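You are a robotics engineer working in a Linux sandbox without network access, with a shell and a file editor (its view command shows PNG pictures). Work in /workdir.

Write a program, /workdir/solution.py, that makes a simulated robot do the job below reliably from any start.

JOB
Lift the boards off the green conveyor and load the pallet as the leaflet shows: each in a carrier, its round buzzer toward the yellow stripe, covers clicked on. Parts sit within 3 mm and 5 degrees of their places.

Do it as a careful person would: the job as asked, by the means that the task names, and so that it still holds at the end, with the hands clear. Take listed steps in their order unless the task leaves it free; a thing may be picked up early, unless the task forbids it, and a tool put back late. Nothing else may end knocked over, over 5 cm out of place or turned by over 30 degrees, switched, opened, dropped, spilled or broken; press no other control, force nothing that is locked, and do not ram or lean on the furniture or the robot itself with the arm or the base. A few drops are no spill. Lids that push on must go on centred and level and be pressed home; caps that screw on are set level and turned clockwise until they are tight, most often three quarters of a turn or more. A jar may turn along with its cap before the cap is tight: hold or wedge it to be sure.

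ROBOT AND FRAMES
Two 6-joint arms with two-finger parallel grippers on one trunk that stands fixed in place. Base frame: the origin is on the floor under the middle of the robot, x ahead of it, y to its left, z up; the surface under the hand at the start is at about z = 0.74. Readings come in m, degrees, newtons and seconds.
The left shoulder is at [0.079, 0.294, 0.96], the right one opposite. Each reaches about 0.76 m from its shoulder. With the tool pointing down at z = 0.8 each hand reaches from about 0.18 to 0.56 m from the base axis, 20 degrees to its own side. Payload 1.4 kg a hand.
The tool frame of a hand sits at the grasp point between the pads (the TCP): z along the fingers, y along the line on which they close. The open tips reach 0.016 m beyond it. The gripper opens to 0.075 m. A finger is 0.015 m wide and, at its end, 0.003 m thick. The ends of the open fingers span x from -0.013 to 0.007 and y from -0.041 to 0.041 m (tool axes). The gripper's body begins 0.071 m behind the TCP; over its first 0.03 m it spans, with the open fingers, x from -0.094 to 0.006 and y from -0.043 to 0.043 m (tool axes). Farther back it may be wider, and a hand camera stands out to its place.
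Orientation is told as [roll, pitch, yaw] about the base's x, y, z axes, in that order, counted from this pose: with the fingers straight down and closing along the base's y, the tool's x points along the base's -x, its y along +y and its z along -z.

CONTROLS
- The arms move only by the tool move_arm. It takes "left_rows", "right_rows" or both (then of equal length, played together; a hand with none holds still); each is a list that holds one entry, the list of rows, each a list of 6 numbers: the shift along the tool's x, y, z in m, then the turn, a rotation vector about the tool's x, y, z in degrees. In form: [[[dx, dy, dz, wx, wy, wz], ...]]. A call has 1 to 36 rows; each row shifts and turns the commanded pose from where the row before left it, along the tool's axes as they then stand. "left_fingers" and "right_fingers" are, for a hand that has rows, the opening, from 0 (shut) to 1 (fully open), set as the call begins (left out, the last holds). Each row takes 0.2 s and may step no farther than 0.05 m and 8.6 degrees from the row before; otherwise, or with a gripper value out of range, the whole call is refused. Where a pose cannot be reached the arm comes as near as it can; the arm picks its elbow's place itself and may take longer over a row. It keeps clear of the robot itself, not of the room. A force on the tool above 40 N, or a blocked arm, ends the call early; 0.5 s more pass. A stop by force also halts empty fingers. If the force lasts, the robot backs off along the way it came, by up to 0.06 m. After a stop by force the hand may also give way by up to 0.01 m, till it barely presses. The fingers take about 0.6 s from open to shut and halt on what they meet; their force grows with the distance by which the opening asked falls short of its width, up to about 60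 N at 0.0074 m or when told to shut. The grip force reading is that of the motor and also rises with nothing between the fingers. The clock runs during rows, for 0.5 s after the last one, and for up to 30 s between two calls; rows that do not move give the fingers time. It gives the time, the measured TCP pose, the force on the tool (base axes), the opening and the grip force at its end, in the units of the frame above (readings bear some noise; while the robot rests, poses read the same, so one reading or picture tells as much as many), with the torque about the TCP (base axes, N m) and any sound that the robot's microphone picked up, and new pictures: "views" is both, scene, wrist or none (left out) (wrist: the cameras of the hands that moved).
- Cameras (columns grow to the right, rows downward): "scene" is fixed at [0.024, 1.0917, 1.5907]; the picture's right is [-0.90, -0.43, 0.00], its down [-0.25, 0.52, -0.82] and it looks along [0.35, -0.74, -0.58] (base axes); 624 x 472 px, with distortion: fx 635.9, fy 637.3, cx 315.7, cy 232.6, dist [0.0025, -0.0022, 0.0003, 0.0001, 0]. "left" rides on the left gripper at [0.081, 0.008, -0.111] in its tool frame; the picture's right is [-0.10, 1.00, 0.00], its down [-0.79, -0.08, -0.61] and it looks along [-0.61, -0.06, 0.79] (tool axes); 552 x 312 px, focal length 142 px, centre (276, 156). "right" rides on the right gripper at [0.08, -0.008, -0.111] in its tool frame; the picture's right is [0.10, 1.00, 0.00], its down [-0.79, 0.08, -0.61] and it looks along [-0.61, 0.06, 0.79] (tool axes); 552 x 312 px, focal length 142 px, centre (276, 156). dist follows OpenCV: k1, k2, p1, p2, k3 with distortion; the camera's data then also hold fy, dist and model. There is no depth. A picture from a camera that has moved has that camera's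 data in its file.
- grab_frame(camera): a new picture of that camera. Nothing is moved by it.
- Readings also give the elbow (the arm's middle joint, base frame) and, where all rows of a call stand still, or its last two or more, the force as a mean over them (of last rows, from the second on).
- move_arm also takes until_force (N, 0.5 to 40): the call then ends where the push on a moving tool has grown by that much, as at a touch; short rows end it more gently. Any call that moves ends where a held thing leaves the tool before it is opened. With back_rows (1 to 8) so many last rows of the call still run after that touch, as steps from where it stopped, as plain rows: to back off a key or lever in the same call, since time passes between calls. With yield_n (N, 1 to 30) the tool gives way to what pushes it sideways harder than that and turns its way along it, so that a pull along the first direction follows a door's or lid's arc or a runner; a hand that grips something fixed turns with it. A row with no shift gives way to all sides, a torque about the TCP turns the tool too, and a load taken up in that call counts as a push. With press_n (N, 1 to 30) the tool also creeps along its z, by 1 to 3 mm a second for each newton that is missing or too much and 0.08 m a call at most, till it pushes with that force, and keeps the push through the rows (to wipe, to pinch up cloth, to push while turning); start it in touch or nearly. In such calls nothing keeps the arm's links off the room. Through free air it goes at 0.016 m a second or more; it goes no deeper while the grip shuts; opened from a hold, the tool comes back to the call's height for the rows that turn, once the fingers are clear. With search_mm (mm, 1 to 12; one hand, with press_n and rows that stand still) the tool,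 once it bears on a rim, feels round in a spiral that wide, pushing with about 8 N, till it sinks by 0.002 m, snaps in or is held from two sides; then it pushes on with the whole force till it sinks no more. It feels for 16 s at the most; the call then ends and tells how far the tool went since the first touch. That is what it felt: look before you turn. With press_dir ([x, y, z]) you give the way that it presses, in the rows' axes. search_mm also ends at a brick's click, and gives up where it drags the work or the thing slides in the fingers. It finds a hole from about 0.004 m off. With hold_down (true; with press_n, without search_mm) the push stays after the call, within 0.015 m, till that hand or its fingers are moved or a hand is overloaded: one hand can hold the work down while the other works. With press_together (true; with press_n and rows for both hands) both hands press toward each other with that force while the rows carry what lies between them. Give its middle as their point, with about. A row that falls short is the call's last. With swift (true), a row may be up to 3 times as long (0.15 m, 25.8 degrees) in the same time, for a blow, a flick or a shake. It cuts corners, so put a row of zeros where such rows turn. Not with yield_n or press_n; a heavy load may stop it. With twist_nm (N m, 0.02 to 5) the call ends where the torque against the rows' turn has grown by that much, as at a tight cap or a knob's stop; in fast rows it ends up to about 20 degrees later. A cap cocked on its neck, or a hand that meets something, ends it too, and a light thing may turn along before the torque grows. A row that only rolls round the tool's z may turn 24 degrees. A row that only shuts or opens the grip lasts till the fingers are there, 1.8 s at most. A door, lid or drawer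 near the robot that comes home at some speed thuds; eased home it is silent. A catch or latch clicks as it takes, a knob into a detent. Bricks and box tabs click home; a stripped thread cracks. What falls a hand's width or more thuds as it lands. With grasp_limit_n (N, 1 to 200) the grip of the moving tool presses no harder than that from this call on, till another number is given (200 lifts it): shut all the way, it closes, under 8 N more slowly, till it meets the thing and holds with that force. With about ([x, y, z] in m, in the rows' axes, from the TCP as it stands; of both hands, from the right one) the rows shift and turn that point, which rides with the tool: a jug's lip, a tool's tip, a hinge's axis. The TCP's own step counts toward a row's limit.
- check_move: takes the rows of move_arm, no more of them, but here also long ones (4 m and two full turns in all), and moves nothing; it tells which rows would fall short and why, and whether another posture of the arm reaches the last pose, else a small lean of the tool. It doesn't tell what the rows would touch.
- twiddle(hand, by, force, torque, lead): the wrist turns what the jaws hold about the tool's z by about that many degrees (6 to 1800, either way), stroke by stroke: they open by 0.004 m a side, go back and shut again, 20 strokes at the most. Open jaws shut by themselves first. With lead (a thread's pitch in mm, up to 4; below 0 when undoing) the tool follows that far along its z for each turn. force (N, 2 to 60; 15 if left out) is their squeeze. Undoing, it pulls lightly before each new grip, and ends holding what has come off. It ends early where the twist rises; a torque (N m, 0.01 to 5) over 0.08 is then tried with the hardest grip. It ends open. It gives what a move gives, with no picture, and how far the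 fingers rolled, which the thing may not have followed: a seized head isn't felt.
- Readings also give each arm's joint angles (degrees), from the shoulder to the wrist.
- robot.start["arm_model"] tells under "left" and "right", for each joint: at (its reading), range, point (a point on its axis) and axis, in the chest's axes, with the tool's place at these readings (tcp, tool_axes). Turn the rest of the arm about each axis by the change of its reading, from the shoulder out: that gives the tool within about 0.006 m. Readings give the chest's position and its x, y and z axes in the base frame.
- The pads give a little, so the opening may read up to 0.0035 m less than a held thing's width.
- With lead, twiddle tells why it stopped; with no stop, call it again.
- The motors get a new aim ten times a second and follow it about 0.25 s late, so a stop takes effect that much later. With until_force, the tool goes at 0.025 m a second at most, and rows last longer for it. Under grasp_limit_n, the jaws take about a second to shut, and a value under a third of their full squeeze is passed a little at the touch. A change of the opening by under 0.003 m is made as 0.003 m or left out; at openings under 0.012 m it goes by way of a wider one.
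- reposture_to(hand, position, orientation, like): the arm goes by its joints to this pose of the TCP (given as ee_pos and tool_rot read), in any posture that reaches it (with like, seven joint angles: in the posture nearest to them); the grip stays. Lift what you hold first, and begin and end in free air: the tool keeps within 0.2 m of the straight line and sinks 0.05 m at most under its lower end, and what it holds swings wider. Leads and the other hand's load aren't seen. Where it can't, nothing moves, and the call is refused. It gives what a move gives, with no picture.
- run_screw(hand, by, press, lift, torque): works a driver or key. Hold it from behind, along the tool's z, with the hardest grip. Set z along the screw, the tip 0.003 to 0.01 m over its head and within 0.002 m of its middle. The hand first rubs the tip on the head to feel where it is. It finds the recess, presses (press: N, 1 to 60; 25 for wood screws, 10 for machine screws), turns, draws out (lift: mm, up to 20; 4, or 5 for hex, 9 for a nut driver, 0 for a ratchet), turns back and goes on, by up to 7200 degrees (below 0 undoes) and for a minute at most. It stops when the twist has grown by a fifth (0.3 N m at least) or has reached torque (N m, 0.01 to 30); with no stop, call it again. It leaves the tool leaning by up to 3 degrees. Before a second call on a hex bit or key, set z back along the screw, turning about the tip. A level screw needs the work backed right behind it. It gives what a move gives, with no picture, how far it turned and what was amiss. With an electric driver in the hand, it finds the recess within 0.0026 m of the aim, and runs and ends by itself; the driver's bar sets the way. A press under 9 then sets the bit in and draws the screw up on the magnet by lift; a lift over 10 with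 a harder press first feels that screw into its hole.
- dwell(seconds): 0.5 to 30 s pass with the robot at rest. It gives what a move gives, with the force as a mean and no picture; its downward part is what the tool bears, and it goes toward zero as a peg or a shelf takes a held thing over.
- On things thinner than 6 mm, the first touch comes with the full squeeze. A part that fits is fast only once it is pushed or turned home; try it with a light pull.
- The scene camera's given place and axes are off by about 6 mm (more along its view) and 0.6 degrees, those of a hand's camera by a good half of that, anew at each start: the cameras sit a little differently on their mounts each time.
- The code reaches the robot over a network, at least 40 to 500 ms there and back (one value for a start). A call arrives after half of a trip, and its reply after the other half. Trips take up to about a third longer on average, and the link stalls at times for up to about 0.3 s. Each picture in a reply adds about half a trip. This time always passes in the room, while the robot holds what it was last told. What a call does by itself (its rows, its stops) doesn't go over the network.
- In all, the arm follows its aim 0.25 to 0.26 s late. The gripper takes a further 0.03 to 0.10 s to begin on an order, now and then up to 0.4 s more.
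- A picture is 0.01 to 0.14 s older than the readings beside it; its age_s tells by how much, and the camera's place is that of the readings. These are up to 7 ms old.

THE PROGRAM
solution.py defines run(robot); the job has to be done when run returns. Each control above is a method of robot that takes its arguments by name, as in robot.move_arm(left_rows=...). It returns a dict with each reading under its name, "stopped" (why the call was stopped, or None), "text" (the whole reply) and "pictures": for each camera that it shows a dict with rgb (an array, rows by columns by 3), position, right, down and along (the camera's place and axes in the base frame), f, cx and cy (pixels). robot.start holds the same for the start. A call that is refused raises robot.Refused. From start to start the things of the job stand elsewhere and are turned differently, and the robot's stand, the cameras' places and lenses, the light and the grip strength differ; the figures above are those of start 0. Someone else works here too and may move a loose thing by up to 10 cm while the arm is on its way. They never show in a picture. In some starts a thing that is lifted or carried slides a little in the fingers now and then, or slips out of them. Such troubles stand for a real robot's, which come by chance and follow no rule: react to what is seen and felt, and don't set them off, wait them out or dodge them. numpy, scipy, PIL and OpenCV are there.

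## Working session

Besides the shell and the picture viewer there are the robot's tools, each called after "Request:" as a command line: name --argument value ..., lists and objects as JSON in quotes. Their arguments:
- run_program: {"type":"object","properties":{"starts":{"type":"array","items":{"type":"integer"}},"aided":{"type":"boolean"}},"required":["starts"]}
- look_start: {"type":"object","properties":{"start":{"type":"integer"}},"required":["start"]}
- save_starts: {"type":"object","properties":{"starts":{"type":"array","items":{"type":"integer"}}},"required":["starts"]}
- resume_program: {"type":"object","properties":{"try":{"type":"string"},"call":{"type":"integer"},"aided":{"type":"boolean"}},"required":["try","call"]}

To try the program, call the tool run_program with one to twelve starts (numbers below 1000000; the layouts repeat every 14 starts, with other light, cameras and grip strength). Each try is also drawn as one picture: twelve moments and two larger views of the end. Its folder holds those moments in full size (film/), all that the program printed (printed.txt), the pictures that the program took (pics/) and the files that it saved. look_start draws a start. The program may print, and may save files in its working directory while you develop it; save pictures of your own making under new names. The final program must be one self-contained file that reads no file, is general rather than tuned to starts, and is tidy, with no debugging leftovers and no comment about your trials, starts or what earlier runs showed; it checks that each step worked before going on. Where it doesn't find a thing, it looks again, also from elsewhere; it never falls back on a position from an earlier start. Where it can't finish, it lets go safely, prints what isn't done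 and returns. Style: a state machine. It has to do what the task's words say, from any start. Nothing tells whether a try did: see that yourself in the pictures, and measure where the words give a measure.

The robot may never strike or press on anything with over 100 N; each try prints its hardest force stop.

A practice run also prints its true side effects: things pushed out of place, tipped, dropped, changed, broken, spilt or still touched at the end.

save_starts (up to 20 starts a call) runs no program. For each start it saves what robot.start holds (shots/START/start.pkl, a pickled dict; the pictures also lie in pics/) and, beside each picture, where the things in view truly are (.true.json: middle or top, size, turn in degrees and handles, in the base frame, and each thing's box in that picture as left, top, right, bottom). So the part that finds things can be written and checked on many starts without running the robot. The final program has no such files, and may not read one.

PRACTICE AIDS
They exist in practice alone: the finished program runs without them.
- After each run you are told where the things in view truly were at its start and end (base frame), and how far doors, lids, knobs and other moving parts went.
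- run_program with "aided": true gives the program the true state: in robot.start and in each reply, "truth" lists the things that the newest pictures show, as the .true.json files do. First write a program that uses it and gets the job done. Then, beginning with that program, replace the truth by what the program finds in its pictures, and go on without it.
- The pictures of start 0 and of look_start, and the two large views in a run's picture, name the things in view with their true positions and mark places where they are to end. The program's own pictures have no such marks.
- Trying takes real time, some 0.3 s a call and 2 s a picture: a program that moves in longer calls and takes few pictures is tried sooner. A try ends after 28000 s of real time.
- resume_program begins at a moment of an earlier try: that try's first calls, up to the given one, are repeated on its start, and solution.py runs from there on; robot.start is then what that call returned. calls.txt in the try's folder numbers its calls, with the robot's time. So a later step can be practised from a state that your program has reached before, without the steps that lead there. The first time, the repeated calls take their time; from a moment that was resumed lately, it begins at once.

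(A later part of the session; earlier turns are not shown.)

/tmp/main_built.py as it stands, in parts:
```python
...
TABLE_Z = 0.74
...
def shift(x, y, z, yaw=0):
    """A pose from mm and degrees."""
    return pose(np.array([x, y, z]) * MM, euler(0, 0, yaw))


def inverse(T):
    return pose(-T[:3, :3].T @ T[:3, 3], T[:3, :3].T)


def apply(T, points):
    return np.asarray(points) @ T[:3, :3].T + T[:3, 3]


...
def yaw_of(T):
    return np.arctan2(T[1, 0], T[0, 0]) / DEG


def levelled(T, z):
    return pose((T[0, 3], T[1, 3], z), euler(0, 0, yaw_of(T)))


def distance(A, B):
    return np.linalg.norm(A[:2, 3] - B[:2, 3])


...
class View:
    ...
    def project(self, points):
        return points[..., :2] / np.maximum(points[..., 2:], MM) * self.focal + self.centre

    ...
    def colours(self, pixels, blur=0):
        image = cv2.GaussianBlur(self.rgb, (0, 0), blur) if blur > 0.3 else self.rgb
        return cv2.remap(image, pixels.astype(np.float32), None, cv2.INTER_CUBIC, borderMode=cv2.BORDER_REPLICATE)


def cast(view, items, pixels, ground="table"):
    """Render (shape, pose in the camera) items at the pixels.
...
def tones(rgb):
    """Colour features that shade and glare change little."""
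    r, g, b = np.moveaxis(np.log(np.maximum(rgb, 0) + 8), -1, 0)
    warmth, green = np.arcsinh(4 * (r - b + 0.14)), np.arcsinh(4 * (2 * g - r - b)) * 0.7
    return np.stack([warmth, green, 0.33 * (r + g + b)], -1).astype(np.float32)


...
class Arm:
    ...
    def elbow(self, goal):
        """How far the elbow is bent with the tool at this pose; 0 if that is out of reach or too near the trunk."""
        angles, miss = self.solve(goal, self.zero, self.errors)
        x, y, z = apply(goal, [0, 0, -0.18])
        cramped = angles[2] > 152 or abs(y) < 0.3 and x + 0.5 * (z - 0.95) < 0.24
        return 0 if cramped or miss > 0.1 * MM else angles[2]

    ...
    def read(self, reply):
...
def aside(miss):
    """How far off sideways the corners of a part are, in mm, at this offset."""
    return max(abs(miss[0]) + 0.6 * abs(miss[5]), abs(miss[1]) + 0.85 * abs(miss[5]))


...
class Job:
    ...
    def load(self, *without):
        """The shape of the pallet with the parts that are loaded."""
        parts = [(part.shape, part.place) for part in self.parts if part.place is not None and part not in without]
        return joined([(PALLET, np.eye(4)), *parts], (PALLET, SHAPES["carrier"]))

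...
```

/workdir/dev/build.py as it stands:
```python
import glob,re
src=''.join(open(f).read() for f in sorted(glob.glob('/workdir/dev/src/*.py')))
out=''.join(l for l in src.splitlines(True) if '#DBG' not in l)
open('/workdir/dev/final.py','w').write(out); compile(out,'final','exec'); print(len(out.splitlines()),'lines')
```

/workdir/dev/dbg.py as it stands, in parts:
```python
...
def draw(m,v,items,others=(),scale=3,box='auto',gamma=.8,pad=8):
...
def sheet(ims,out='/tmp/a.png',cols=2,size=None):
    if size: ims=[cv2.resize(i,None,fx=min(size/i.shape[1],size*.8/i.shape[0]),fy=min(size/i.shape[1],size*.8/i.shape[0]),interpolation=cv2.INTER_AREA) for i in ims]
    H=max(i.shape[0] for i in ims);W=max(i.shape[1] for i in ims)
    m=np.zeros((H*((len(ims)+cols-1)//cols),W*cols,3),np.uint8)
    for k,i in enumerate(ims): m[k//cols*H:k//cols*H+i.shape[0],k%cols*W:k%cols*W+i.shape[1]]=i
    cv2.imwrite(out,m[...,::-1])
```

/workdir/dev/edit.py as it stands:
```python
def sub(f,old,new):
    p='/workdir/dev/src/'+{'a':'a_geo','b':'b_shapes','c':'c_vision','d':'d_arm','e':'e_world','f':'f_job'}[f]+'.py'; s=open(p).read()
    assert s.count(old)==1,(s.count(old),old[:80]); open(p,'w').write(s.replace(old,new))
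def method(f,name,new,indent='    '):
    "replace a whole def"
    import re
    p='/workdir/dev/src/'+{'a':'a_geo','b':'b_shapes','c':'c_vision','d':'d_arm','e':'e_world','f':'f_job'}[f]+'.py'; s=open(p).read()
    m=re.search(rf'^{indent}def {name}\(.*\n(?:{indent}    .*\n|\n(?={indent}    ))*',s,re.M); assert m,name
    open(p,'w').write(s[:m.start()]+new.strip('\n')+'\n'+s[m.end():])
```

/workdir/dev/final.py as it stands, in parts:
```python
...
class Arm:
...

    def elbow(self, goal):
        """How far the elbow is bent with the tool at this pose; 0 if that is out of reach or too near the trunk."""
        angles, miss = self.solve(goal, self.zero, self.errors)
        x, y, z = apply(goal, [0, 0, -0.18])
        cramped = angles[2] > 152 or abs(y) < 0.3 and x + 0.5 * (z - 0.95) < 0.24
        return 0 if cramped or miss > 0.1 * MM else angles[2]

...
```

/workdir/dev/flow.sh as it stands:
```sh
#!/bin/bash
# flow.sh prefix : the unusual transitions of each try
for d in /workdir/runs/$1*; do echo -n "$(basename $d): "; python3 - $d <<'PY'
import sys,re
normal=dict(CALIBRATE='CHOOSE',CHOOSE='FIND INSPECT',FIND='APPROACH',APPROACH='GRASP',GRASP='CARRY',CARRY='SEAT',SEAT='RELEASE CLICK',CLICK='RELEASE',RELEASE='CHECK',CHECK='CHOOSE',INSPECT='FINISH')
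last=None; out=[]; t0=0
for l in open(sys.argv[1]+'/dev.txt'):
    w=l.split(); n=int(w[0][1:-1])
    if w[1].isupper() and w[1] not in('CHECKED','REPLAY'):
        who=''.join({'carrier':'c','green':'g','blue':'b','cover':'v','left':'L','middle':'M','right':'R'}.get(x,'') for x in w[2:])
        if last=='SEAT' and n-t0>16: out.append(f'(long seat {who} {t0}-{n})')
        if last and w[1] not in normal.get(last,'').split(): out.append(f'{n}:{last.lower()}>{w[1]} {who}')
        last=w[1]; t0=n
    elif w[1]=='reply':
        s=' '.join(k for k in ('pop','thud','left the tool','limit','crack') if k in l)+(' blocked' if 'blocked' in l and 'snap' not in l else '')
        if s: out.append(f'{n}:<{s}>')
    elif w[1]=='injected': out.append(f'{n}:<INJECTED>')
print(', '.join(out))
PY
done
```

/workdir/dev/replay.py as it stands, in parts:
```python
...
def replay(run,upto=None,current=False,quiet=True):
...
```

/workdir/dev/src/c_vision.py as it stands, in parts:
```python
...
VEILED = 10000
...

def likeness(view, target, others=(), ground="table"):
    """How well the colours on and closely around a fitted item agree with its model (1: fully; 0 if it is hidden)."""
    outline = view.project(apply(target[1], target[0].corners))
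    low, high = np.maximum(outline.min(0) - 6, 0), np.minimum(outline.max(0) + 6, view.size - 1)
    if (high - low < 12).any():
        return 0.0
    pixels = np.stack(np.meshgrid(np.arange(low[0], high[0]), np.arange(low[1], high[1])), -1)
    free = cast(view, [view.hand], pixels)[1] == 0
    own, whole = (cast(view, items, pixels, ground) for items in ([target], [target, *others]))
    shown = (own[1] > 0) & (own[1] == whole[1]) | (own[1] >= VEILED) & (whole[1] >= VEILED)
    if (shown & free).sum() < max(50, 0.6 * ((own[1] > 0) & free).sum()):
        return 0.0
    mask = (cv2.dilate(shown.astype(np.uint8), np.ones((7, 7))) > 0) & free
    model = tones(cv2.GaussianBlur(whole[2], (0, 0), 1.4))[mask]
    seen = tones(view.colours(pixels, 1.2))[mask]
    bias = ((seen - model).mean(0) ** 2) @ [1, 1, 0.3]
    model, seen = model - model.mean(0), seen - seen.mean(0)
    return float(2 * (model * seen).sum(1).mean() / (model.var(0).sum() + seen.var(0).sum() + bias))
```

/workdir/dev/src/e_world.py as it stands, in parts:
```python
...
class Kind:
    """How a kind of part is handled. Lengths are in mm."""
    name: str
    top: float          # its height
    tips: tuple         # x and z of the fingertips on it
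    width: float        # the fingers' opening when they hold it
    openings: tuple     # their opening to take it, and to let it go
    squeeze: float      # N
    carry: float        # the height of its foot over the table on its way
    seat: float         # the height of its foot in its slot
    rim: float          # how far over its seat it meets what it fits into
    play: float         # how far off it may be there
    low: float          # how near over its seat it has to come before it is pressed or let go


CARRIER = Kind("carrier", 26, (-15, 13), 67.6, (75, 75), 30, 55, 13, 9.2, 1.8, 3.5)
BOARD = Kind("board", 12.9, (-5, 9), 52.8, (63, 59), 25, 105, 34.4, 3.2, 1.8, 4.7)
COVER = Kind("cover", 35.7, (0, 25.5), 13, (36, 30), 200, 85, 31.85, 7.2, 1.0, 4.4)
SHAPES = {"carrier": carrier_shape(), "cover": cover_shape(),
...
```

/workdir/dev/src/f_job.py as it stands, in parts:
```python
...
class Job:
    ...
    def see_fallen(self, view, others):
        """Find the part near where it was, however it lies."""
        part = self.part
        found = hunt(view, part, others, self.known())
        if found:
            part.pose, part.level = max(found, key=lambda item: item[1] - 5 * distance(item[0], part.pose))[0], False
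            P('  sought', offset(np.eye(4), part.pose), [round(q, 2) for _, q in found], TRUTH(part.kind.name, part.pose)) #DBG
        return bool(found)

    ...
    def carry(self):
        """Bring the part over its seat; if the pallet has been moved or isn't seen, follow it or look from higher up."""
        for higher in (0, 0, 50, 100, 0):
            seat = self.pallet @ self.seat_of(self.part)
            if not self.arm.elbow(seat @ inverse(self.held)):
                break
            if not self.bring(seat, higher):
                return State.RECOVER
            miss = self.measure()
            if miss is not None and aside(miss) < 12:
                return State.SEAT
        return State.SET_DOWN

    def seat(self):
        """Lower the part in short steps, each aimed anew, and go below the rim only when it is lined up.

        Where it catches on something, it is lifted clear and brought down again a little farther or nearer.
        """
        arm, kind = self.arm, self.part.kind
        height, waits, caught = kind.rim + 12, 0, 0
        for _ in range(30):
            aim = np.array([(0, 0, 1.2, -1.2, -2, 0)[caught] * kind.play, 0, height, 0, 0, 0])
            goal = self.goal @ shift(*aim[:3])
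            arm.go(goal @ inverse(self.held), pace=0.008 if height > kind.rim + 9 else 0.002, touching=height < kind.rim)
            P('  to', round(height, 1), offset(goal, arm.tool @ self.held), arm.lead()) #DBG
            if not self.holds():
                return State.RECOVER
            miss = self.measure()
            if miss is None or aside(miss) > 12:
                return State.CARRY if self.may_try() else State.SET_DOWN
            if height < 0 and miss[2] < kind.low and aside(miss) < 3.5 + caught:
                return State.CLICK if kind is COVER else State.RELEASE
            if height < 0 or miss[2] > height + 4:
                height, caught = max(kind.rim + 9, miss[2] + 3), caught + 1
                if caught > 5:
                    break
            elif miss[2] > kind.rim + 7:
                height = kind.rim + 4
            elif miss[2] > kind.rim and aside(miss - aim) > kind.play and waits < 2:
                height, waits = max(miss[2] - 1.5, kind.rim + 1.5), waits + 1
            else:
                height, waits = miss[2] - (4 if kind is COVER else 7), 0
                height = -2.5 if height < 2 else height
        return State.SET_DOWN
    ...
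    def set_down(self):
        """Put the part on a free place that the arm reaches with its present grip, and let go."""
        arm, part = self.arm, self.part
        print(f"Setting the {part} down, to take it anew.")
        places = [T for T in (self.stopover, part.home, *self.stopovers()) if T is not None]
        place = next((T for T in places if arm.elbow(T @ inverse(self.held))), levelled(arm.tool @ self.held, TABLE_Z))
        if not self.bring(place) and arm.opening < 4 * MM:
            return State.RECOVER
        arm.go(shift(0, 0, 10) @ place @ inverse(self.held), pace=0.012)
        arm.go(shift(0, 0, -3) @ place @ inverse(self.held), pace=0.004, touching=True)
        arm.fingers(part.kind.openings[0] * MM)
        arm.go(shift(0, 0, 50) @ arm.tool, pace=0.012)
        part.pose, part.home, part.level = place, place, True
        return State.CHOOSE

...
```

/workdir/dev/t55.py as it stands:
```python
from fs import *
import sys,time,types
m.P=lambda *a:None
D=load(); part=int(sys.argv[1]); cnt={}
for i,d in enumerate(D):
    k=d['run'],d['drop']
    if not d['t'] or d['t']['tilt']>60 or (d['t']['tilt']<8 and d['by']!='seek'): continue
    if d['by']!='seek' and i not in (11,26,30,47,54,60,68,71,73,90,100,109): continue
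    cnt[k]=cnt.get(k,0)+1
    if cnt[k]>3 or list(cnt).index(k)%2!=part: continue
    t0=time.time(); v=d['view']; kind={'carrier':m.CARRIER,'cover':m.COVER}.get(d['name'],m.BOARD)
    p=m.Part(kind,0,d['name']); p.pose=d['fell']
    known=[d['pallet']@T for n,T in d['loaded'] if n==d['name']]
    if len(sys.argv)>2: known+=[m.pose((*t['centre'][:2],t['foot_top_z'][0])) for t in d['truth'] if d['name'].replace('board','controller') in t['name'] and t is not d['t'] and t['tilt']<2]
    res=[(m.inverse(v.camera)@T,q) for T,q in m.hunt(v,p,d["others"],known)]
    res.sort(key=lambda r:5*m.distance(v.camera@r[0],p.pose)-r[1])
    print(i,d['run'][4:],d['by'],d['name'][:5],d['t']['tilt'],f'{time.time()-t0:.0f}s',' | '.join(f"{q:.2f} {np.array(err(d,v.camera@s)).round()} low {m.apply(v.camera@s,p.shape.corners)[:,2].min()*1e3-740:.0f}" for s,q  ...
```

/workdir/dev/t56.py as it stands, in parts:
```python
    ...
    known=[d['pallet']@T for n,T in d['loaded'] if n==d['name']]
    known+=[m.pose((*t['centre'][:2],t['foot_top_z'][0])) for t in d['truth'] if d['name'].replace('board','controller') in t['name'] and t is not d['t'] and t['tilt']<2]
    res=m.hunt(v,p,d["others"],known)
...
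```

```bash
cd /workdir/dev; cat > t64.py <<'E'
from replay import *
import io,contextlib
def stats(m,view,target,others,ground):
    outline=view.project(m.apply(target[1],target[0].corners))
    low,high=np.maximum(outline.min(0)-6,0),np.minimum(outline.max(0)+6,view.size-1)
    if (high-low<12).any(): return None
    pixels=np.stack(np.meshgrid(np.arange(low[0],high[0]),np.arange(low[1],high[1])),-1)
    free=m.cast(view,[view.hand],pixels)[1]==0
    own,whole,bare=(m.cast(view,items,pixels,ground) for items in([target],[target,*others],others))
    shown=(own[1]>0)&(own[1]==whole[1])|(own[1]>=m.VEILED)&(whole[1]>=m.VEILED)
    if (shown&free).sum()<max(50,.6*((own[1]>0)&free).sum()): return None
    mask=(cv2.dilate(shown.astype(np.uint8),np.ones((7,7)))>0)&free
    seen=m.tones(view.colours(pixels,1.2))[mask]
    def ag(c):
        model=m.tones(cv2.GaussianBlur(c,(0,0),1.4))[mask]; bias=((seen-model).mean(0)**2)@[1,1,.3]
        a,b=model-model.mean(0),seen-seen.mean(0)
        return 2*(a*b).sum(1).mean()/(a.var(0).sum()+b.var(0).sum()+bias)
    return ag(whole[2]),ag(bare[2]),(shown&free).sum()/(own[1]>0).sum()
out=[]
for run in sys.argv[2:]:
    with contextlib.redirect_stdout(io.StringIO()): m,job,fits=replay(run)
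    for f in fits:
        if f['by']!='judge' or f['q']<.35 or f['name'] in('pallet','hand'): continue
        s=stats(m,f['view'],(f['shape'],f['T']),f['others'],f['ground'])
        if not s or s[0]<.5 or s[0]+f['q']<1: continue
        T=f['camera']@f['T']; nm=f['name'].replace('board','controller'); c=m.apply(T,[0,0,{'carrier':.013,'cover':.018}.get(nm,.0065)])
        e=min([np.linalg.norm(c-t['centre']) for t in f['truth'] if nm in t['name']],default=1)
        out.append((run,f['call'],f['name'],f['q'],*s,e*1e3))
pickle.dump(out,open(sys.argv[1],'wb'))
E
time (python3 t64.py /tmp/j1.pkl 029_start30 025_start24 029_start37 & python3 t64.py /tmp/j2.pkl 027_start22 025_start25 ; wait); python3 - <<'E'
import pickle,numpy as np
np.set_printoptions(precision=2,suppress=True,linewidth=200)
R=pickle.load(open('/tmp/j1.pkl','rb'))+pickle.load(open('/tmp/j2.pkl','rb'))
for k in('carrier','board','cover'):
    for good in(True,False):
        r=[x for x in R if k in x[2] and (x[7]<15)==good]
        if not r: continue
        a=np.array([x[3:] for x in r]); print(k,good,len(r),'gain',np.percentile(a[:,1]-a[:,2],[0,2,10,50,100]),'shown',np.percentile(a[:,3],[0,2,10,50]))
        if good:
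            for x in sorted(r,key=lambda x:x[4]-x[5])[:3]+sorted(r,key=lambda x:x[6])[:3]: print('    ',x[:3],np.array(x[3:]))
        else:
            seen=set()
            for x in sorted(r,key=lambda x:-x[3]-x[4]):
                if (x[0],x[1],x[7]>40) not in seen and len(seen)<8: seen.add((x[0],x[1],x[7]>40)); print('    ',x[:3],np.array(x[3:]))
E
```

```text
Traceback (most recent call last):
  File "/workdir/dev/t64.py", line 21, in <module>
    with contextlib.redirect_stdout(io.StringIO()): m,job,fits=replay(run)
                                                               ~~~~~~^^^^^
  File "/workdir/dev/replay.py", line 20, in replay
    try: job.run()
         ~~~~~~~^^
  File "main", line 914, in run
  File "main", line 1283, in carry
  File "main", line 1120, in measure
  File "main", line 639, in look
  File "/workdir/dev/rec.py", line 10, in f
    n0,k0,r=s.old[len(s.log)]; assert n0==n,(len(s.log),n0,n)
                                      ^^^^^
AssertionError: (111, 'move_arm', 'grab_frame')
Traceback (most recent call last):
  File "/workdir/dev/t64.py", line 21, in <module>
    with contextlib.redirect_stdout(io.StringIO()): m,job,fits=replay(run)
                                                               ~~~~~~^^^^^
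  File "/workdir/dev/replay.py", line 20, in replay
    try: job.run()
         ~~~~~~~^^
  File "main", line 914, in run
  File "main", line 1283, in carry
  File "main", line 1120, in measure
  File "main", line 639, in look
  File "/workdir/dev/rec.py", line 10, in f
    n0,k0,r=s.old[len(s.log)]; assert n0==n,(len(s.log),n0,n)
                                      ^^^^^
AssertionError: (30, 'move_arm', 'grab_frame')

real	1m52.653s
user	3m20.834s
sys	0m0.449s
Traceback (most recent call last):
  File "<stdin>", line 3, in <module>
FileNotFoundError: [Errno 2] No such file or directory: '/tmp/j1.pkl'
```

```bash
cd /workdir/dev; bash flow.sh 027 | grep -c RECOVER; bash flow.sh 027 | grep RECOVER | cut -c1-12; time (python3 t64.py /tmp/j1.pkl 029_start30 029_start37 027_start15 & python3 t64.py /tmp/j2.pkl 027_start22 027_start18 029_start38; wait); cat > t65.py <<'E'
import pickle,numpy as np
np.set_printoptions(precision=2,suppress=True,linewidth=200)
R=pickle.load(open('/tmp/j1.pkl','rb'))+pickle.load(open('/tmp/j2.pkl','rb'))
for k in('carrier','board','cover'):
    for good in(True,False):
        r=[x for x in R if k in x[2] and (x[7]<15)==good]
        if not r: continue
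        a=np.array([x[3:] for x in r]); print(k,good,len(r),'gain',np.percentile(a[:,1]-a[:,2],[0,2,10,50,100]),'shown',np.percentile(a[:,3],[0,2,10,50]))
        if good:
            for x in sorted(r,key=lambda x:x[4]-x[5])[:3]+sorted(r,key=lambda x:x[6])[:3]: print('    ',x[:3],np.array(x[3:]))
        else:
            seen=set()
            for x in sorted(r,key=lambda x:-x[3]-x[4]):
                if (x[0],x[1],x[7]>40) not in seen and len(seen)<8: seen.add((x[0],x[1],x[7]>40)); print('    ',x[:3],np.array(x[3:]))
E
python3 t65.py
```

```text
2
027_start17:
027_start22:
carrier True 409 gain [0.14 0.25 0.36 0.53 0.95] shown [0.7  0.89 0.93 1.  ]
     ('027_start22', 85, 'carrier') [ 0.36  0.75  0.61  0.93 11.34]
     ('027_start22', 85, 'carrier') [0.58 0.76 0.62 0.8  6.84]
     ('027_start22', 81, 'carrier') [0.36 0.66 0.5  0.94 8.28]
     ('027_start15', 23, 'carrier') [0.77 0.83 0.   0.7  3.45]
     ('027_start22', 85, 'carrier') [0.58 0.76 0.62 0.8  6.84]
     ('027_start22', 81, 'carrier') [0.6  0.63 0.34 0.84 6.15]
carrier False 154 gain [-0.38 -0.31 -0.29  0.13  0.79] shown [0.22 0.62 0.72 1.  ]
     ('029_start30', 104, 'carrier') [  0.81   0.72   0.89   0.61 129.39]
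     ('027_start22', 83, 'carrier') [ 0.62  0.82  0.78  1.   26.59]
     ('029_start30', 104, 'carrier') [ 0.61  0.79 -0.    1.   16.24]
     ('027_start22', 85, 'carrier') [ 0.55  0.83  0.65  1.   16.82]
     ('027_start22', 81, 'carrier') [ 0.62  0.66  0.95  0.65 97.34]
     ('027_start22', 45, 'carrier') [ 0.45  0.75  0.16  1.   19.43]
     ('029_start30', 109, 'carrier') [ 0.55  0.61 -0.    1.   27.15]
     ('027_start22', 33, 'carrier') [ 0.44  0.68  0.2   1.   21.05]
board True 157 gain [0.5  0.51 0.54 0.69 0.86] shown [0.97 0.99 1.   1.  ]
     ('029_start37', 148, 'green board') [ 0.64  0.5  -0.    1.    1.75]
     ('027_start15', 171, 'blue board') [0.5  0.5  0.   1.   3.76]
     ('029_start37', 100, 'green board') [0.56 0.51 0.   1.   2.85]
     ('027_start15', 210, 'blue board') [ 0.74  0.81 -0.01  0.97  4.72]
     ('027_start15', 155, 'green board') [0.6  0.7  0.03 0.97 4.2 ]
     ('027_start15', 151, 'green board') [0.62 0.76 0.05 0.98 3.8 ]
cover True 147 gain [0.63 0.65 0.75 0.92 0.97] shown [0.89 0.94 0.97 1.  ]
     ('027_start18', 301, 'cover') [0.84 0.86 0.23 1.   3.83]
     ('029_start30', 336, 'cover') [0.86 0.86 0.22 1.   5.81]
     ('027_start15', 360, 'cover') [0.86 0.87 0.22 1.   5.92]
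     ('027_start18', 221, 'cover') [0.51 0.78 0.01 0.89 1.96]
     ('027_start18', 223, 'cover') [ 0.58  0.78 -0.02  0.92  3.26]
     ('029_start30', 228, 'cover') [ 0.71  0.76  0.    0.94 14.58]
cover False 8 gain [0.61 0.61 0.64 0.85 0.93] shown [1. 1. 1. 1.]
     ('029_start38', 250, 'cover') [ 0.63  0.93 -0.    1.   16.8 ]
     ('029_start38', 204, 'cover') [ 0.57  0.92  0.    1.   15.31]
     ('027_start22', 371, 'cover') [ 0.48  0.9  -0.    1.   42.4 ]
     ('029_start38', 216, 'cover') [ 0.47  0.85 -0.    1.   44.21]
     ('029_start30', 220, 'cover') [ 0.51  0.72  0.    1.   24.61]
     ('027_start22', 342, 'cover') [ 0.37  0.85 -0.    1.   38.06]
     ('027_start22', 374, 'cover') [ 0.56  0.65 -0.    1.   22.44]
real	3m22.834s
user	6m6.697s
sys	0m1.352s
```

```bash
cd /workdir; cat > /tmp/ed.py <<'E'
import sys; sys.path.insert(0,'/workdir/dev')
from edit import *
s=open('/workdir/dev/src/c_vision.py').read()
s=s[:s.index('def likeness')]+'''def likeness(view, target, others=(), ground="table"):
    """How well the colours on and closely around a fitted item agree with its model.

    1 is fully; 0 if it is hidden, or if the others alone explain the picture as well.
    """
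    outline = view.project(apply(target[1], target[0].corners))
    low, high = np.maximum(outline.min(0) - 6, 0), np.minimum(outline.max(0) + 6, view.size - 1)
    if (high - low < 12).any():
        return 0.0
    pixels = np.stack(np.meshgrid(np.arange(low[0], high[0]), np.arange(low[1], high[1])), -1)
    free = cast(view, [view.hand], pixels)[1] == 0
    own, whole, bare = (cast(view, items, pixels, ground) for items in ([target], [target, *others], others))
    shown = (own[1] > 0) & (own[1] == whole[1]) | (own[1] >= VEILED) & (whole[1] >= VEILED)
    if (shown & free).sum() < max(50, 0.55 * (own[1] > 0).sum()):
        return 0.0
    mask = (cv2.dilate(shown.astype(np.uint8), np.ones((7, 7))) > 0) & free
    seen = tones(view.colours(pixels, 1.2))[mask]

    def agreement(colours):
        model = tones(cv2.GaussianBlur(colours, (0, 0), 1.4))[mask]
        bias = ((seen - model).mean(0) ** 2) @ [1, 1, 0.3]
        shared = ((model - model.mean(0)) * (seen - seen.mean(0))).sum(1).mean()
        return float(2 * shared / (model.var(0).sum() + seen.var(0).sum() + bias))

    like = agreement(whole[2])
    return like if like > agreement(bare[2]) + 0.08 else 0.0


'''
open('/workdir/dev/src/c_vision.py','w').write(s)
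sub('d',"cramped = angles[2] > 152 or abs(y)","cramped = angles[0] > 61 or angles[2] > 152 or abs(y)")
sub('e',"""    play: float         # how far off it may be there
""","""    entry: float        # the x at which it is seen when it goes in there most easily
    play: float         # how far off that it may be
""")
sub('e',"13, 9.2, 1.8, 3.5)","13, 9.2, 0.3, 1.8, 3.5)")
sub('e',"34.4, 3.2, 1.8, 4.7)","34.4, 3.2, -0.2, 1.8, 4.7)")
sub('e',"31.85, 7.2, 1.0, 4.4)","31.85, 7.2, -1, 1.1, 4.4)")
sub('f',"""        Where it catches on something, it is lifted clear and brought down again a little farther or nearer.
""","""        Where it catches, it is lifted clear; if it seemed lined up, it comes down again a little farther or nearer.
""")
sub('f',"height, waits, caught = kind.rim + 12, 0, 0","height, waits, caught, dodges = kind.rim + 12, 0, 0, 0")
sub('f',"aim = np.array([(0, 0, 1.2, -1.2, -2, 0)[caught] * kind.play, 0, height, 0, 0, 0])","aim = np.array([kind.entry + (0, 1.2, -1.2, 2, -2, 0)[dodges] * kind.play, 0, height, 0, 0, 0])")
sub('f',"""                height, caught = max(kind.rim + 9, miss[2] + 3), caught + 1
""","""                height, caught = max(kind.rim + 9, miss[2] + 3), caught + 1
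                dodges += int(aside(miss - aim) < 1.3 * kind.play)
""")
sub('f',"""            part.pose, part.level = max(found, key=lambda item: item[1] - 5 * distance(item[0], part.pose))[0], False
""","""            T = max(found, key=lambda item: item[1] - 5 * distance(item[0], part.pose))[0]
            either_way = len(part.turns) == 1
            part.pose, part.level = T @ shift(0, 0, 0, 180 if either_way and abs(yaw_of(T)) > 90 else 0), False
""")
E
python3 /tmp/ed.py; python3 dev/build.py; python3 /tmp/unused.py; python3 - <<'E'
import pickle,glob
for f in sorted(glob.glob('/workdir/runs/029*/log.pkl')):
    L=pickle.load(open(f,'rb')); r=max([r for _,_,r in L if 'right_elbow' in r],key=lambda r:r['right_joint angles'][0]); print(r['right_joint angles'][:4],r['right_elbow'],end=' | ')
E
cd dev; (python3 t55.py 0 k > /tmp/o1 & python3 t55.py 1 k > /tmp/o2; wait); cat /tmp/o1 /tmp/o2 | sort -n | cut -c1-130
```

```text
1446 lines
never read: ['_', '__init__', '__str__', 'approach', 'calibrate', 'check', 'choose', 'click', 'drag', 'find', 'finish', 'grasp', 'hand_on', 'inspect', 'recover', 'release', 'seek', 'set_down']
undefined: []
125 0
[45.9, 42.1, 0.0, 64.7] [0.197, -0.159, 1.156] | [53.6, 55.3, 0.0, 65.0] [0.2009, -0.109, 1.1099] | [52.0, 53.4, 0.0, 67.7] [0.2031, -0.1169, 1.1169] | [49.4, 58.3, 0.0, 63.7] [0.2191, -0.1141, 1.0992] | [49.4, 43.1, 0.0, 85.1] [0.19, -0.1481, 1.1531] | [44.6, 43.6, 0.0, 61.2] [0.204, -0.1579, 1.1511] | [44.7, 44.8, 0.0, 59.7] [0.206, -0.1549, 1.147] | [55.0, 57.5, 0.0, 63.2] [0.1989, -0.101, 1.1021] | [56.8, 58.3, 0.0, 64.9] [0.194, -0.095, 1.099] | [47.8, 42.5, 0.0, 85.8] [0.193, -0.1529, 1.1549] | [50.2, 59.7, 0.0, 58.2] [0.2191, -0.109, 1.0933] | [46.4, 40.0, 0.0, 67.4] [0.1909, -0.163, 1.1619] | 0 start0 seek carri 0 6s 1.74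 [2. 1. 1.] low -3
4 start0 seek green 0 20s 1.39 [7. 1. 0.] low 37
7 start0 seek cover 7 13s 1.82 [ 5. -1. -1.] low 0
10 start0 seek cover 26 22s 1.64 [4. 5. 1.] low 9
11 start0 see_part cover 26 25s 1.62 [ 3. -1. -0.] low 9
17 start10 seek carri 0 14s 1.71 [3. 1. 0.] low 0
20 start10 seek green 3 20s 1.43 [ 4.  2. -1.] low 38
25 start10 seek cover 28 12s 1.29 [ 2.  3. -0.] low -3
26 start10 see_part cover 28 8s 1.53 [ 6.  0. -3.] low 0
29 start10 seek cover 13 13s 1.53 [ 46.  21. -36.] low -1
30 start10 see_part cover 13 12s 1.24 [ 48.  15. -39.] low 5
33 start11 seek carri 9 13s 1.63 [ 5. -0.  0.] low 18
38 start11 seek carri 8 13s 1.69 [ 4. -0. -0.] low 14
43 start11 seek green 6 18s 1.26 [ 4.  1. -1.] low 37
46 start11 seek green 26 19s 1.32 [ 3. -1. -2.] low 33
47 start11 seek green 26 20s 1.35 [ 9.  1. -2.] low 25
53 start11 seek cover 28 21s 1.40 [ 1. -0.  6.] low 1
54 start11 see_part cover 28 16s 1.82 [ 3. -1.  7.] low 1
55 start11 seek cover 28 16s 1.68 [ 4. -2.  7.] low 1
59 start1 seek carri 14 15s 1.54 [ 5.  1. -0.] low 2 | 1.06 [ 23.   9. -88.] low 4
60 start1 see_part carri 14 17s 1.50 [ 6. -1.  1.] low -2
61 start1 seek carri 14 14s 1.69 [ 4. -0.  1.] low -1
64 start13 seek carri 0 12s 1.63 [ 5.  2. -1.] low 21 | 1.62 [ 5.  2. -1.] low 21
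67 start13 seek cover 26 20s 1.50 [ 4. -1. -3.] low 1
68 start13 see_part cover 26 2s 
70 start3 seek carri 8 12s 1.38 [ 5.  3. -1.] low -4 | 1.38 [ 5.  3. -0.] low -5
71 start3 see_part carri 8 12s 1.37 [ 2.  0. -1.] low 1
73 start3 see_part carri 9 12s 1.31 [ 2.  0. -1.] low 1 | 1.23 [ 23.  -1. -89.] low -3
77 start3 seek carri 9 14s 1.68 [ 2. -1.  1.] low 14
83 start3 seek carri 9 15s 1.68 [ 2. -1.  0.] low 14
89 start3 seek green 18 19s 1.29 [ 2. -2. -0.] low 61
90 start3 see_part green 18 20s 1.31 [2. 0. 1.] low 57
93 start7 seek carri 8 13s 1.66 [ 6. -1.  2.] low 15
99 start7 seek carri 13 13s 1.64 [ 2. -0. -1.] low 12
100 start7 see_part carri 13 13s 1.71 [ 1.  0. -1.] low 11 | 1.05 [ 9.  4. -3.] low 16
105 start7 seek green 22 11s 1.12 [ 7.  2. -0.] low 21
106 start7 seek green 22 15s 1.18 [ 2.  0. -1.] low 17
107 start7 seek green 22 15s 1.13 [ 9.  1. -0.] low 23
112 start7 seek blue  1 20s 1.23 [ 5.  1. -1.] low 5
122 start5 seek carri 0 13s 1.52 [ 8.  2. -1.] low 21
```

```bash
cd /workdir; cat > /tmp/ed.py <<'E'
import sys; sys.path.insert(0,'/workdir/dev')
from edit import *
sub('d','''    def elbow(self, goal):
        """How far the elbow is bent with the tool at this pose; 0 if that is out of reach or too near the trunk."""
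''','''    def elbow(self, goal, spare=2):
        """How far the elbow is bent with the tool at this pose; 0 if that is out of reach or too near the trunk.

        A plan leaves some degrees to `spare`, for what the real grip differs by.
        """
''')
sub('d',"cramped = angles[0] > 61 or angles[2] > 152 or abs(y) < 0.3 and x + 0.5 * (z - 0.95) < 0.24\n",
"cramped = (angles[[0, 2]] + spare > (63, 154)).any() or abs(y) < 0.3 and x + 0.5 * (z - 0.95) < 0.23 + 0.005 * spare\n")
sub('f',"if not self.arm.elbow(seat @ inverse(self.held)):","if not self.arm.elbow(seat @ inverse(self.held), spare=0):")
sub('f',"""        place = next((T for T in places if arm.elbow(T @ inverse(self.held))), levelled(arm.tool @ self.held, TABLE_Z))
""","""        places = [T for T in places if arm.elbow(T @ inverse(self.held), spare=0)]
        place = places[0] if places else levelled(arm.tool @ self.held, TABLE_Z)
""")
E
python3 /tmp/ed.py; python3 dev/build.py; python3 /tmp/unused.py; grep -E " (plan|[A-Z_]+) " runs/029_start30/dev.txt | awk -F'[][]' '$2>=218 && $2<=240 || $2>=296&&$2<=316' | cut -c1-150;  grep -E " (miss|to|pressed|plan|reply|[A-Z_]+) " runs/029_start38/dev.txt | awk -F'[][]' '$2>=204 && $2<=222' | cut -c1-150; awk -F'[][]' '$2>=44 && $2<=52' runs/029_start37/dev.txt | cut -c1-150; cat dev/wrapper_inj.py
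```

```text
1450 lines
never read: ['_', '__init__', '__str__', 'approach', 'calibrate', 'check', 'choose', 'click', 'drag', 'find', 'finish', 'grasp', 'hand_on', 'inspect', 'recover', 'release', 'seek', 'set_down']
undefined: []
125 0
[218] APPROACH cover for the middle slot
[218]   plan left -42 152 [644.   -19.1  739.72  -0.04  -0.01   4.22] ([0.643, -0.017, 0.758], 4.0, 0, [0.74, 0.776])
[220] GRASP cover for the middle slot
[230] SET_DOWN cover for the middle slot
[236] CHOOSE cover for the middle slot
[236] APPROACH cover for the middle slot
[236]   plan left -6 69 [360. 460. 740.   0.   0.   0.] ([0.363, 0.457, 0.758], -1.0, 0, [0.74, 0.776])
[238] GRASP cover for the middle slot
[296] APPROACH cover for the right slot
[297]   plan right -34 130 [ 647.43 -123.51  740.17   -0.03   -0.08  -11.03] ([0.646, -0.122, 0.758], -11.0, 0, [0.74, 0.776])
[299] GRASP cover for the right slot
[304] SET_DOWN cover for the right slot
[310] CHOOSE cover for the right slot
[310] APPROACH cover for the right slot
[310]   plan right -6 87 [ 460. -340.  740.    0.    0.    0.] ([0.459, -0.34, 0.758], 0.0, 0, [0.74, 0.776])
[312] GRASP cover for the right slot
[316] CARRY cover for the right slot
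[204] APPROACH cover for the left slot
[204]   plan left -28 113 [583.11  93.13 738.17  -0.04   0.04  -7.95] ([0.589, 0.097, 0.758], -6.0, 0, [0.74, 0.776])
[206] GRASP cover for the left slot
[214] APPROACH cover for the left slot
[214]   plan left -30 115 [592.61  88.2  740.69   0.18  -0.16  -7.33] ([0.589, 0.097, 0.758], -6.0, 0, [0.74, 0.776])
[216] APPROACH cover for the left slot
[216]   plan left -34 141 [628.14  76.48 740.06  -0.03   0.04  -6.19] ([0.589, 0.097, 0.758], -6.0, 0, [0.74, 0.776])
[218] APPROACH cover for the left slot
[218]   plan left -30 115 [590.21  89.79 740.22   0.1   -0.29  -7.38] ([0.589, 0.097, 0.758], -6.0, 0, [0.74, 0.776])
[220] GRASP cover for the left slot
[44]       judge 0.61 0.92 [ 404.05 -390.01  739.3    -0.05    0.02   25.13]
[44]       judge 0.76 0.94 [ 584.62 -250.9   739.5    -0.06   -0.01   -4.18]
[44]       judge 0.75 0.94 [ 585.3  -250.74  738.97   -0.05   -0.03   -4.12]
[44]       colour {'carrier': 0.9213132708818677}
[44]       colour {'carrier': 0.942236355390538}
[44]       colour {'carrier': 0.9437820426117678}
[44] APPROACH carrier for the left slot
[44]   plan right -30 64 [ 404.05 -390.01  739.3    -0.05    0.02   25.13] ([0.408, -0.391, 0.753], 26.0, 0, [0.74, 0.766])
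[46]       judge 0.82 0.84 [ 407.85 -390.17  735.69    0.13    0.45   26.15]
[46]       judge 0.53 0.55 [ 547.19 -253.75  739.84   -0.09   -0.04   -9.02]
[46]       colour {'carrier': 0.8397473857659361}
[46]       colour {'carrier': 0.5481432456781395}
[46] GRASP carrier for the left slot
[48] APPROACH carrier for the left slot
[48]   plan right -30 64 [ 409.32 -390.63  736.64    0.01    0.26   26.27] ([0.479, -0.42, 0.753], 28.0, 0, [0.74, 0.766])
[50]       judge 0.77 0.86 [ 482.53 -417.27  736.25    0.07    0.04   29.01]
[50]       colour {'carrier': 0.8602690487645093}
[50] APPROACH carrier for the left slot
[50]   plan right -30 65 [ 483.78 -417.59  737.44   -0.05   -0.14   29.1 ] ([0.479, -0.42, 0.753], 28.0, 0, [0.74, 0.766])
[52]       judge 0.82 0.85 [ 482.77 -417.3   737.67    0.04    0.24   29.22]
[52]       colour {'carrier': 0.8461899340309784}
[52] GRASP carrier for the left slot
import sys; sys.path.insert(0,'/workdir/dev')
from rec import *
def run(robot):
    m=build(); robot=Rec(robot); m.P=robot.p; m.TRUTH=robot.truth
    open('main.py','w').write(open('/tmp/main_built.py').read())
    seed=int(abs(sum(robot.start['left_ee_pos']))*1e4)+SEED
    robot.p('seed',seed); inject(m,robot,seed,p=PROB)
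    try: m.run(robot)
    finally: robot.save()
SEED=0; PROB=.35
```

```bash
cd /workdir; awk -F'[][]' '$2>=204 && $2<=228' runs/029_start38/dev.txt | grep -v colour | cut -c1-150; awk -F'[][]' '$2>=218 && $2<=232' runs/029_start30/dev.txt | grep -v colour | cut -c1-150;  cat > /tmp/v.py <<'E'
import sys; sys.path.insert(0,'/workdir/dev')
from replay import *
m,job,fits=replay('029_start38',219)
ims=[]
for c in (206,208,214,216):
    F=[f for f in fits if f['call']==c]
    if F: ims.append(draw(m,F[0]['view'],[(f['shape'],f['T']) for f in F],F[0]['others'],3,box=(150,40,420,220)))
sheet(ims,cols=2)
E
python3 /tmp/v.py
```

```text
[204]       judge 0.84 0.97 [583.11  93.13 738.17  -0.04   0.04  -7.95]
[204]       judge 0.57 0.92 [ 594.13 -103.56  739.83    0.01   -0.05   -9.11]
[204] APPROACH cover for the left slot
[204]   plan left -28 113 [583.11  93.13 738.17  -0.04   0.04  -7.95] ([0.589, 0.097, 0.758], -6.0, 0, [0.74, 0.776])
[206]       judge 0.73 0.95 [591.97  90.31 741.57   0.15  -0.24  -7.28]
[206]       judge 0.35 0.35 [554.67  95.3  741.44  -0.03  -0.08  -7.68]
[206] GRASP cover for the left slot
[208]       judge 0.79 0.93 [593.22  88.37 741.2    0.18  -0.2   -7.35]
[208]   above [ 0.54  4.6  16.56  0.18  0.43  0.33]
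[210]       judge 0.82 0.93 [592.82  88.12 741.13   0.18  -0.21  -7.34]
[210]   above [ 2.41  0.73 17.32  0.08 -0.15  0.08]
[211]   down [ 5.17 -0.54  3.04 -0.08 -0.6   0.15]
[212]   down [ 5.02 -1.47  3.21 -0.17 -0.7   0.11]
[213]   down [ 5.92 -1.72  3.6  -0.24 -0.81 -0.04]
[214] APPROACH cover for the left slot
[214]   plan left -30 115 [592.61  88.2  740.69   0.18  -0.16  -7.33] ([0.589, 0.097, 0.758], -6.0, 0, [0.74, 0.776])
[216]       judge 0.47 0.85 [628.15  76.47 740.09  -0.03   0.04  -6.18]
[216]       judge 0.44 0.61 [662.67  72.76 739.72  -0.03   0.01  -6.06]
[216] APPROACH cover for the left slot
[216]   plan left -34 141 [628.14  76.48 740.06  -0.03   0.04  -6.19] ([0.589, 0.097, 0.758], -6.0, 0, [0.74, 0.776])
[218]       judge 0.81 0.95 [590.36  89.73 740.45   0.11  -0.34  -7.39]
[218]       judge 0.53 0.33 [554.16  94.52 740.34   0.04  -0.11  -7.59]
[218]       judge 0.08 0.36 [651.86 -32.53 739.39  -0.02   0.03  37.79]
[218] APPROACH cover for the left slot
[218]   plan left -30 115 [590.21  89.79 740.22   0.1   -0.29  -7.38] ([0.589, 0.097, 0.758], -6.0, 0, [0.74, 0.776])
[220]       judge 0.74 0.94 [590.71  92.37 740.31   0.26  -0.3   -7.13]
[220]       judge 0.38 0.31 [550.84  97.49 740.16   0.12  -0.05  -7.32]
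[220]       judge 0.1 0.43 [653.09 -28.06 739.76   0.    -0.02  31.76]
[220] GRASP cover for the left slot
[222]       judge 0.75 0.94 [589.38  92.54 739.6    0.15  -0.21  -7.2 ]
[222]   above [ 8.75 -2.05 26.94 -0.2  -1.2   0.06]
[224]       judge 0.77 0.93 [589.19  92.56 739.98   0.18  -0.25  -7.15]
[224]   above [ 8.45 -1.8  21.75 -0.41 -1.57 -0.09]
[225]   down [ 4.33 -1.76  4.21 -0.17 -0.76 -0.18]
[226]   down [ 3.43 -0.23  2.51 -0.28 -0.53  0.26]
[227]   down [ 2.51 -2.26  2.73 -0.28 -0.54 -0.04]
[228]   opening 0.0129
[228] CARRY cover for the left slot
[218]       judge 0.62 0.95 [644.   -19.1  739.72  -0.04  -0.01   4.22]
[218]       judge 0.69 0.95 [ 646.56 -123.9   740.21   -0.04   -0.06  -11.14]
[218]       judge 0.82 0.96 [611.87 105.45 739.4   -0.1    0.01 -22.41]
[218]       judge 0.13 0.16 [ 715.87 -100.49  739.55   -0.      0.02  -60.81]
[218] APPROACH cover for the middle slot
[218]   plan left -42 152 [644.   -19.1  739.72  -0.04  -0.01   4.22] ([0.643, -0.017, 0.758], 4.0, 0, [0.74, 0.776])
[220]       judge 0.73 0.89 [ 655.19 -124.6   743.67   -0.12   -0.11  -11.12]
[220]       judge 0.69 0.86 [650.76 -18.47 743.57   0.09  -0.03   4.43]
[220]       judge 0.51 0.72 [667.53 -17.24 741.73   0.09   0.06   5.72]
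[220] GRASP cover for the middle slot
[222]       judge 0.75 0.81 [652.47 -20.15 740.96   0.15  -0.17   4.56]
[222]   above [ 4.28  2.25 21.55 -0.48 -0.64 -0.01]
[224]       judge 0.8 0.8 [650.73 -24.35 740.14   0.1   -0.09   4.23]
[224]   above [ 3.98  3.41 18.21 -0.24 -0.64  0.12]
[226]       judge 0.79 0.78 [653.46 -26.41 739.98  -0.02   0.11   4.17]
[226]   above [-1.7   3.09 14.48  0.25 -0.41 -0.1 ]
[228]       judge 0.71 0.76 [653.89 -26.66 740.66  -0.11   0.15   4.33]
[228]   above [-9.84  7.88  0.44  1.38  1.28 -0.03]
[229]   down [-8.11  8.71 -1.61  1.04  1.05  0.16]
[230]   opening 0.013
[230] SET_DOWN cover for the middle slot
The green board for the left slot doesn't sit right; taking it again.
```

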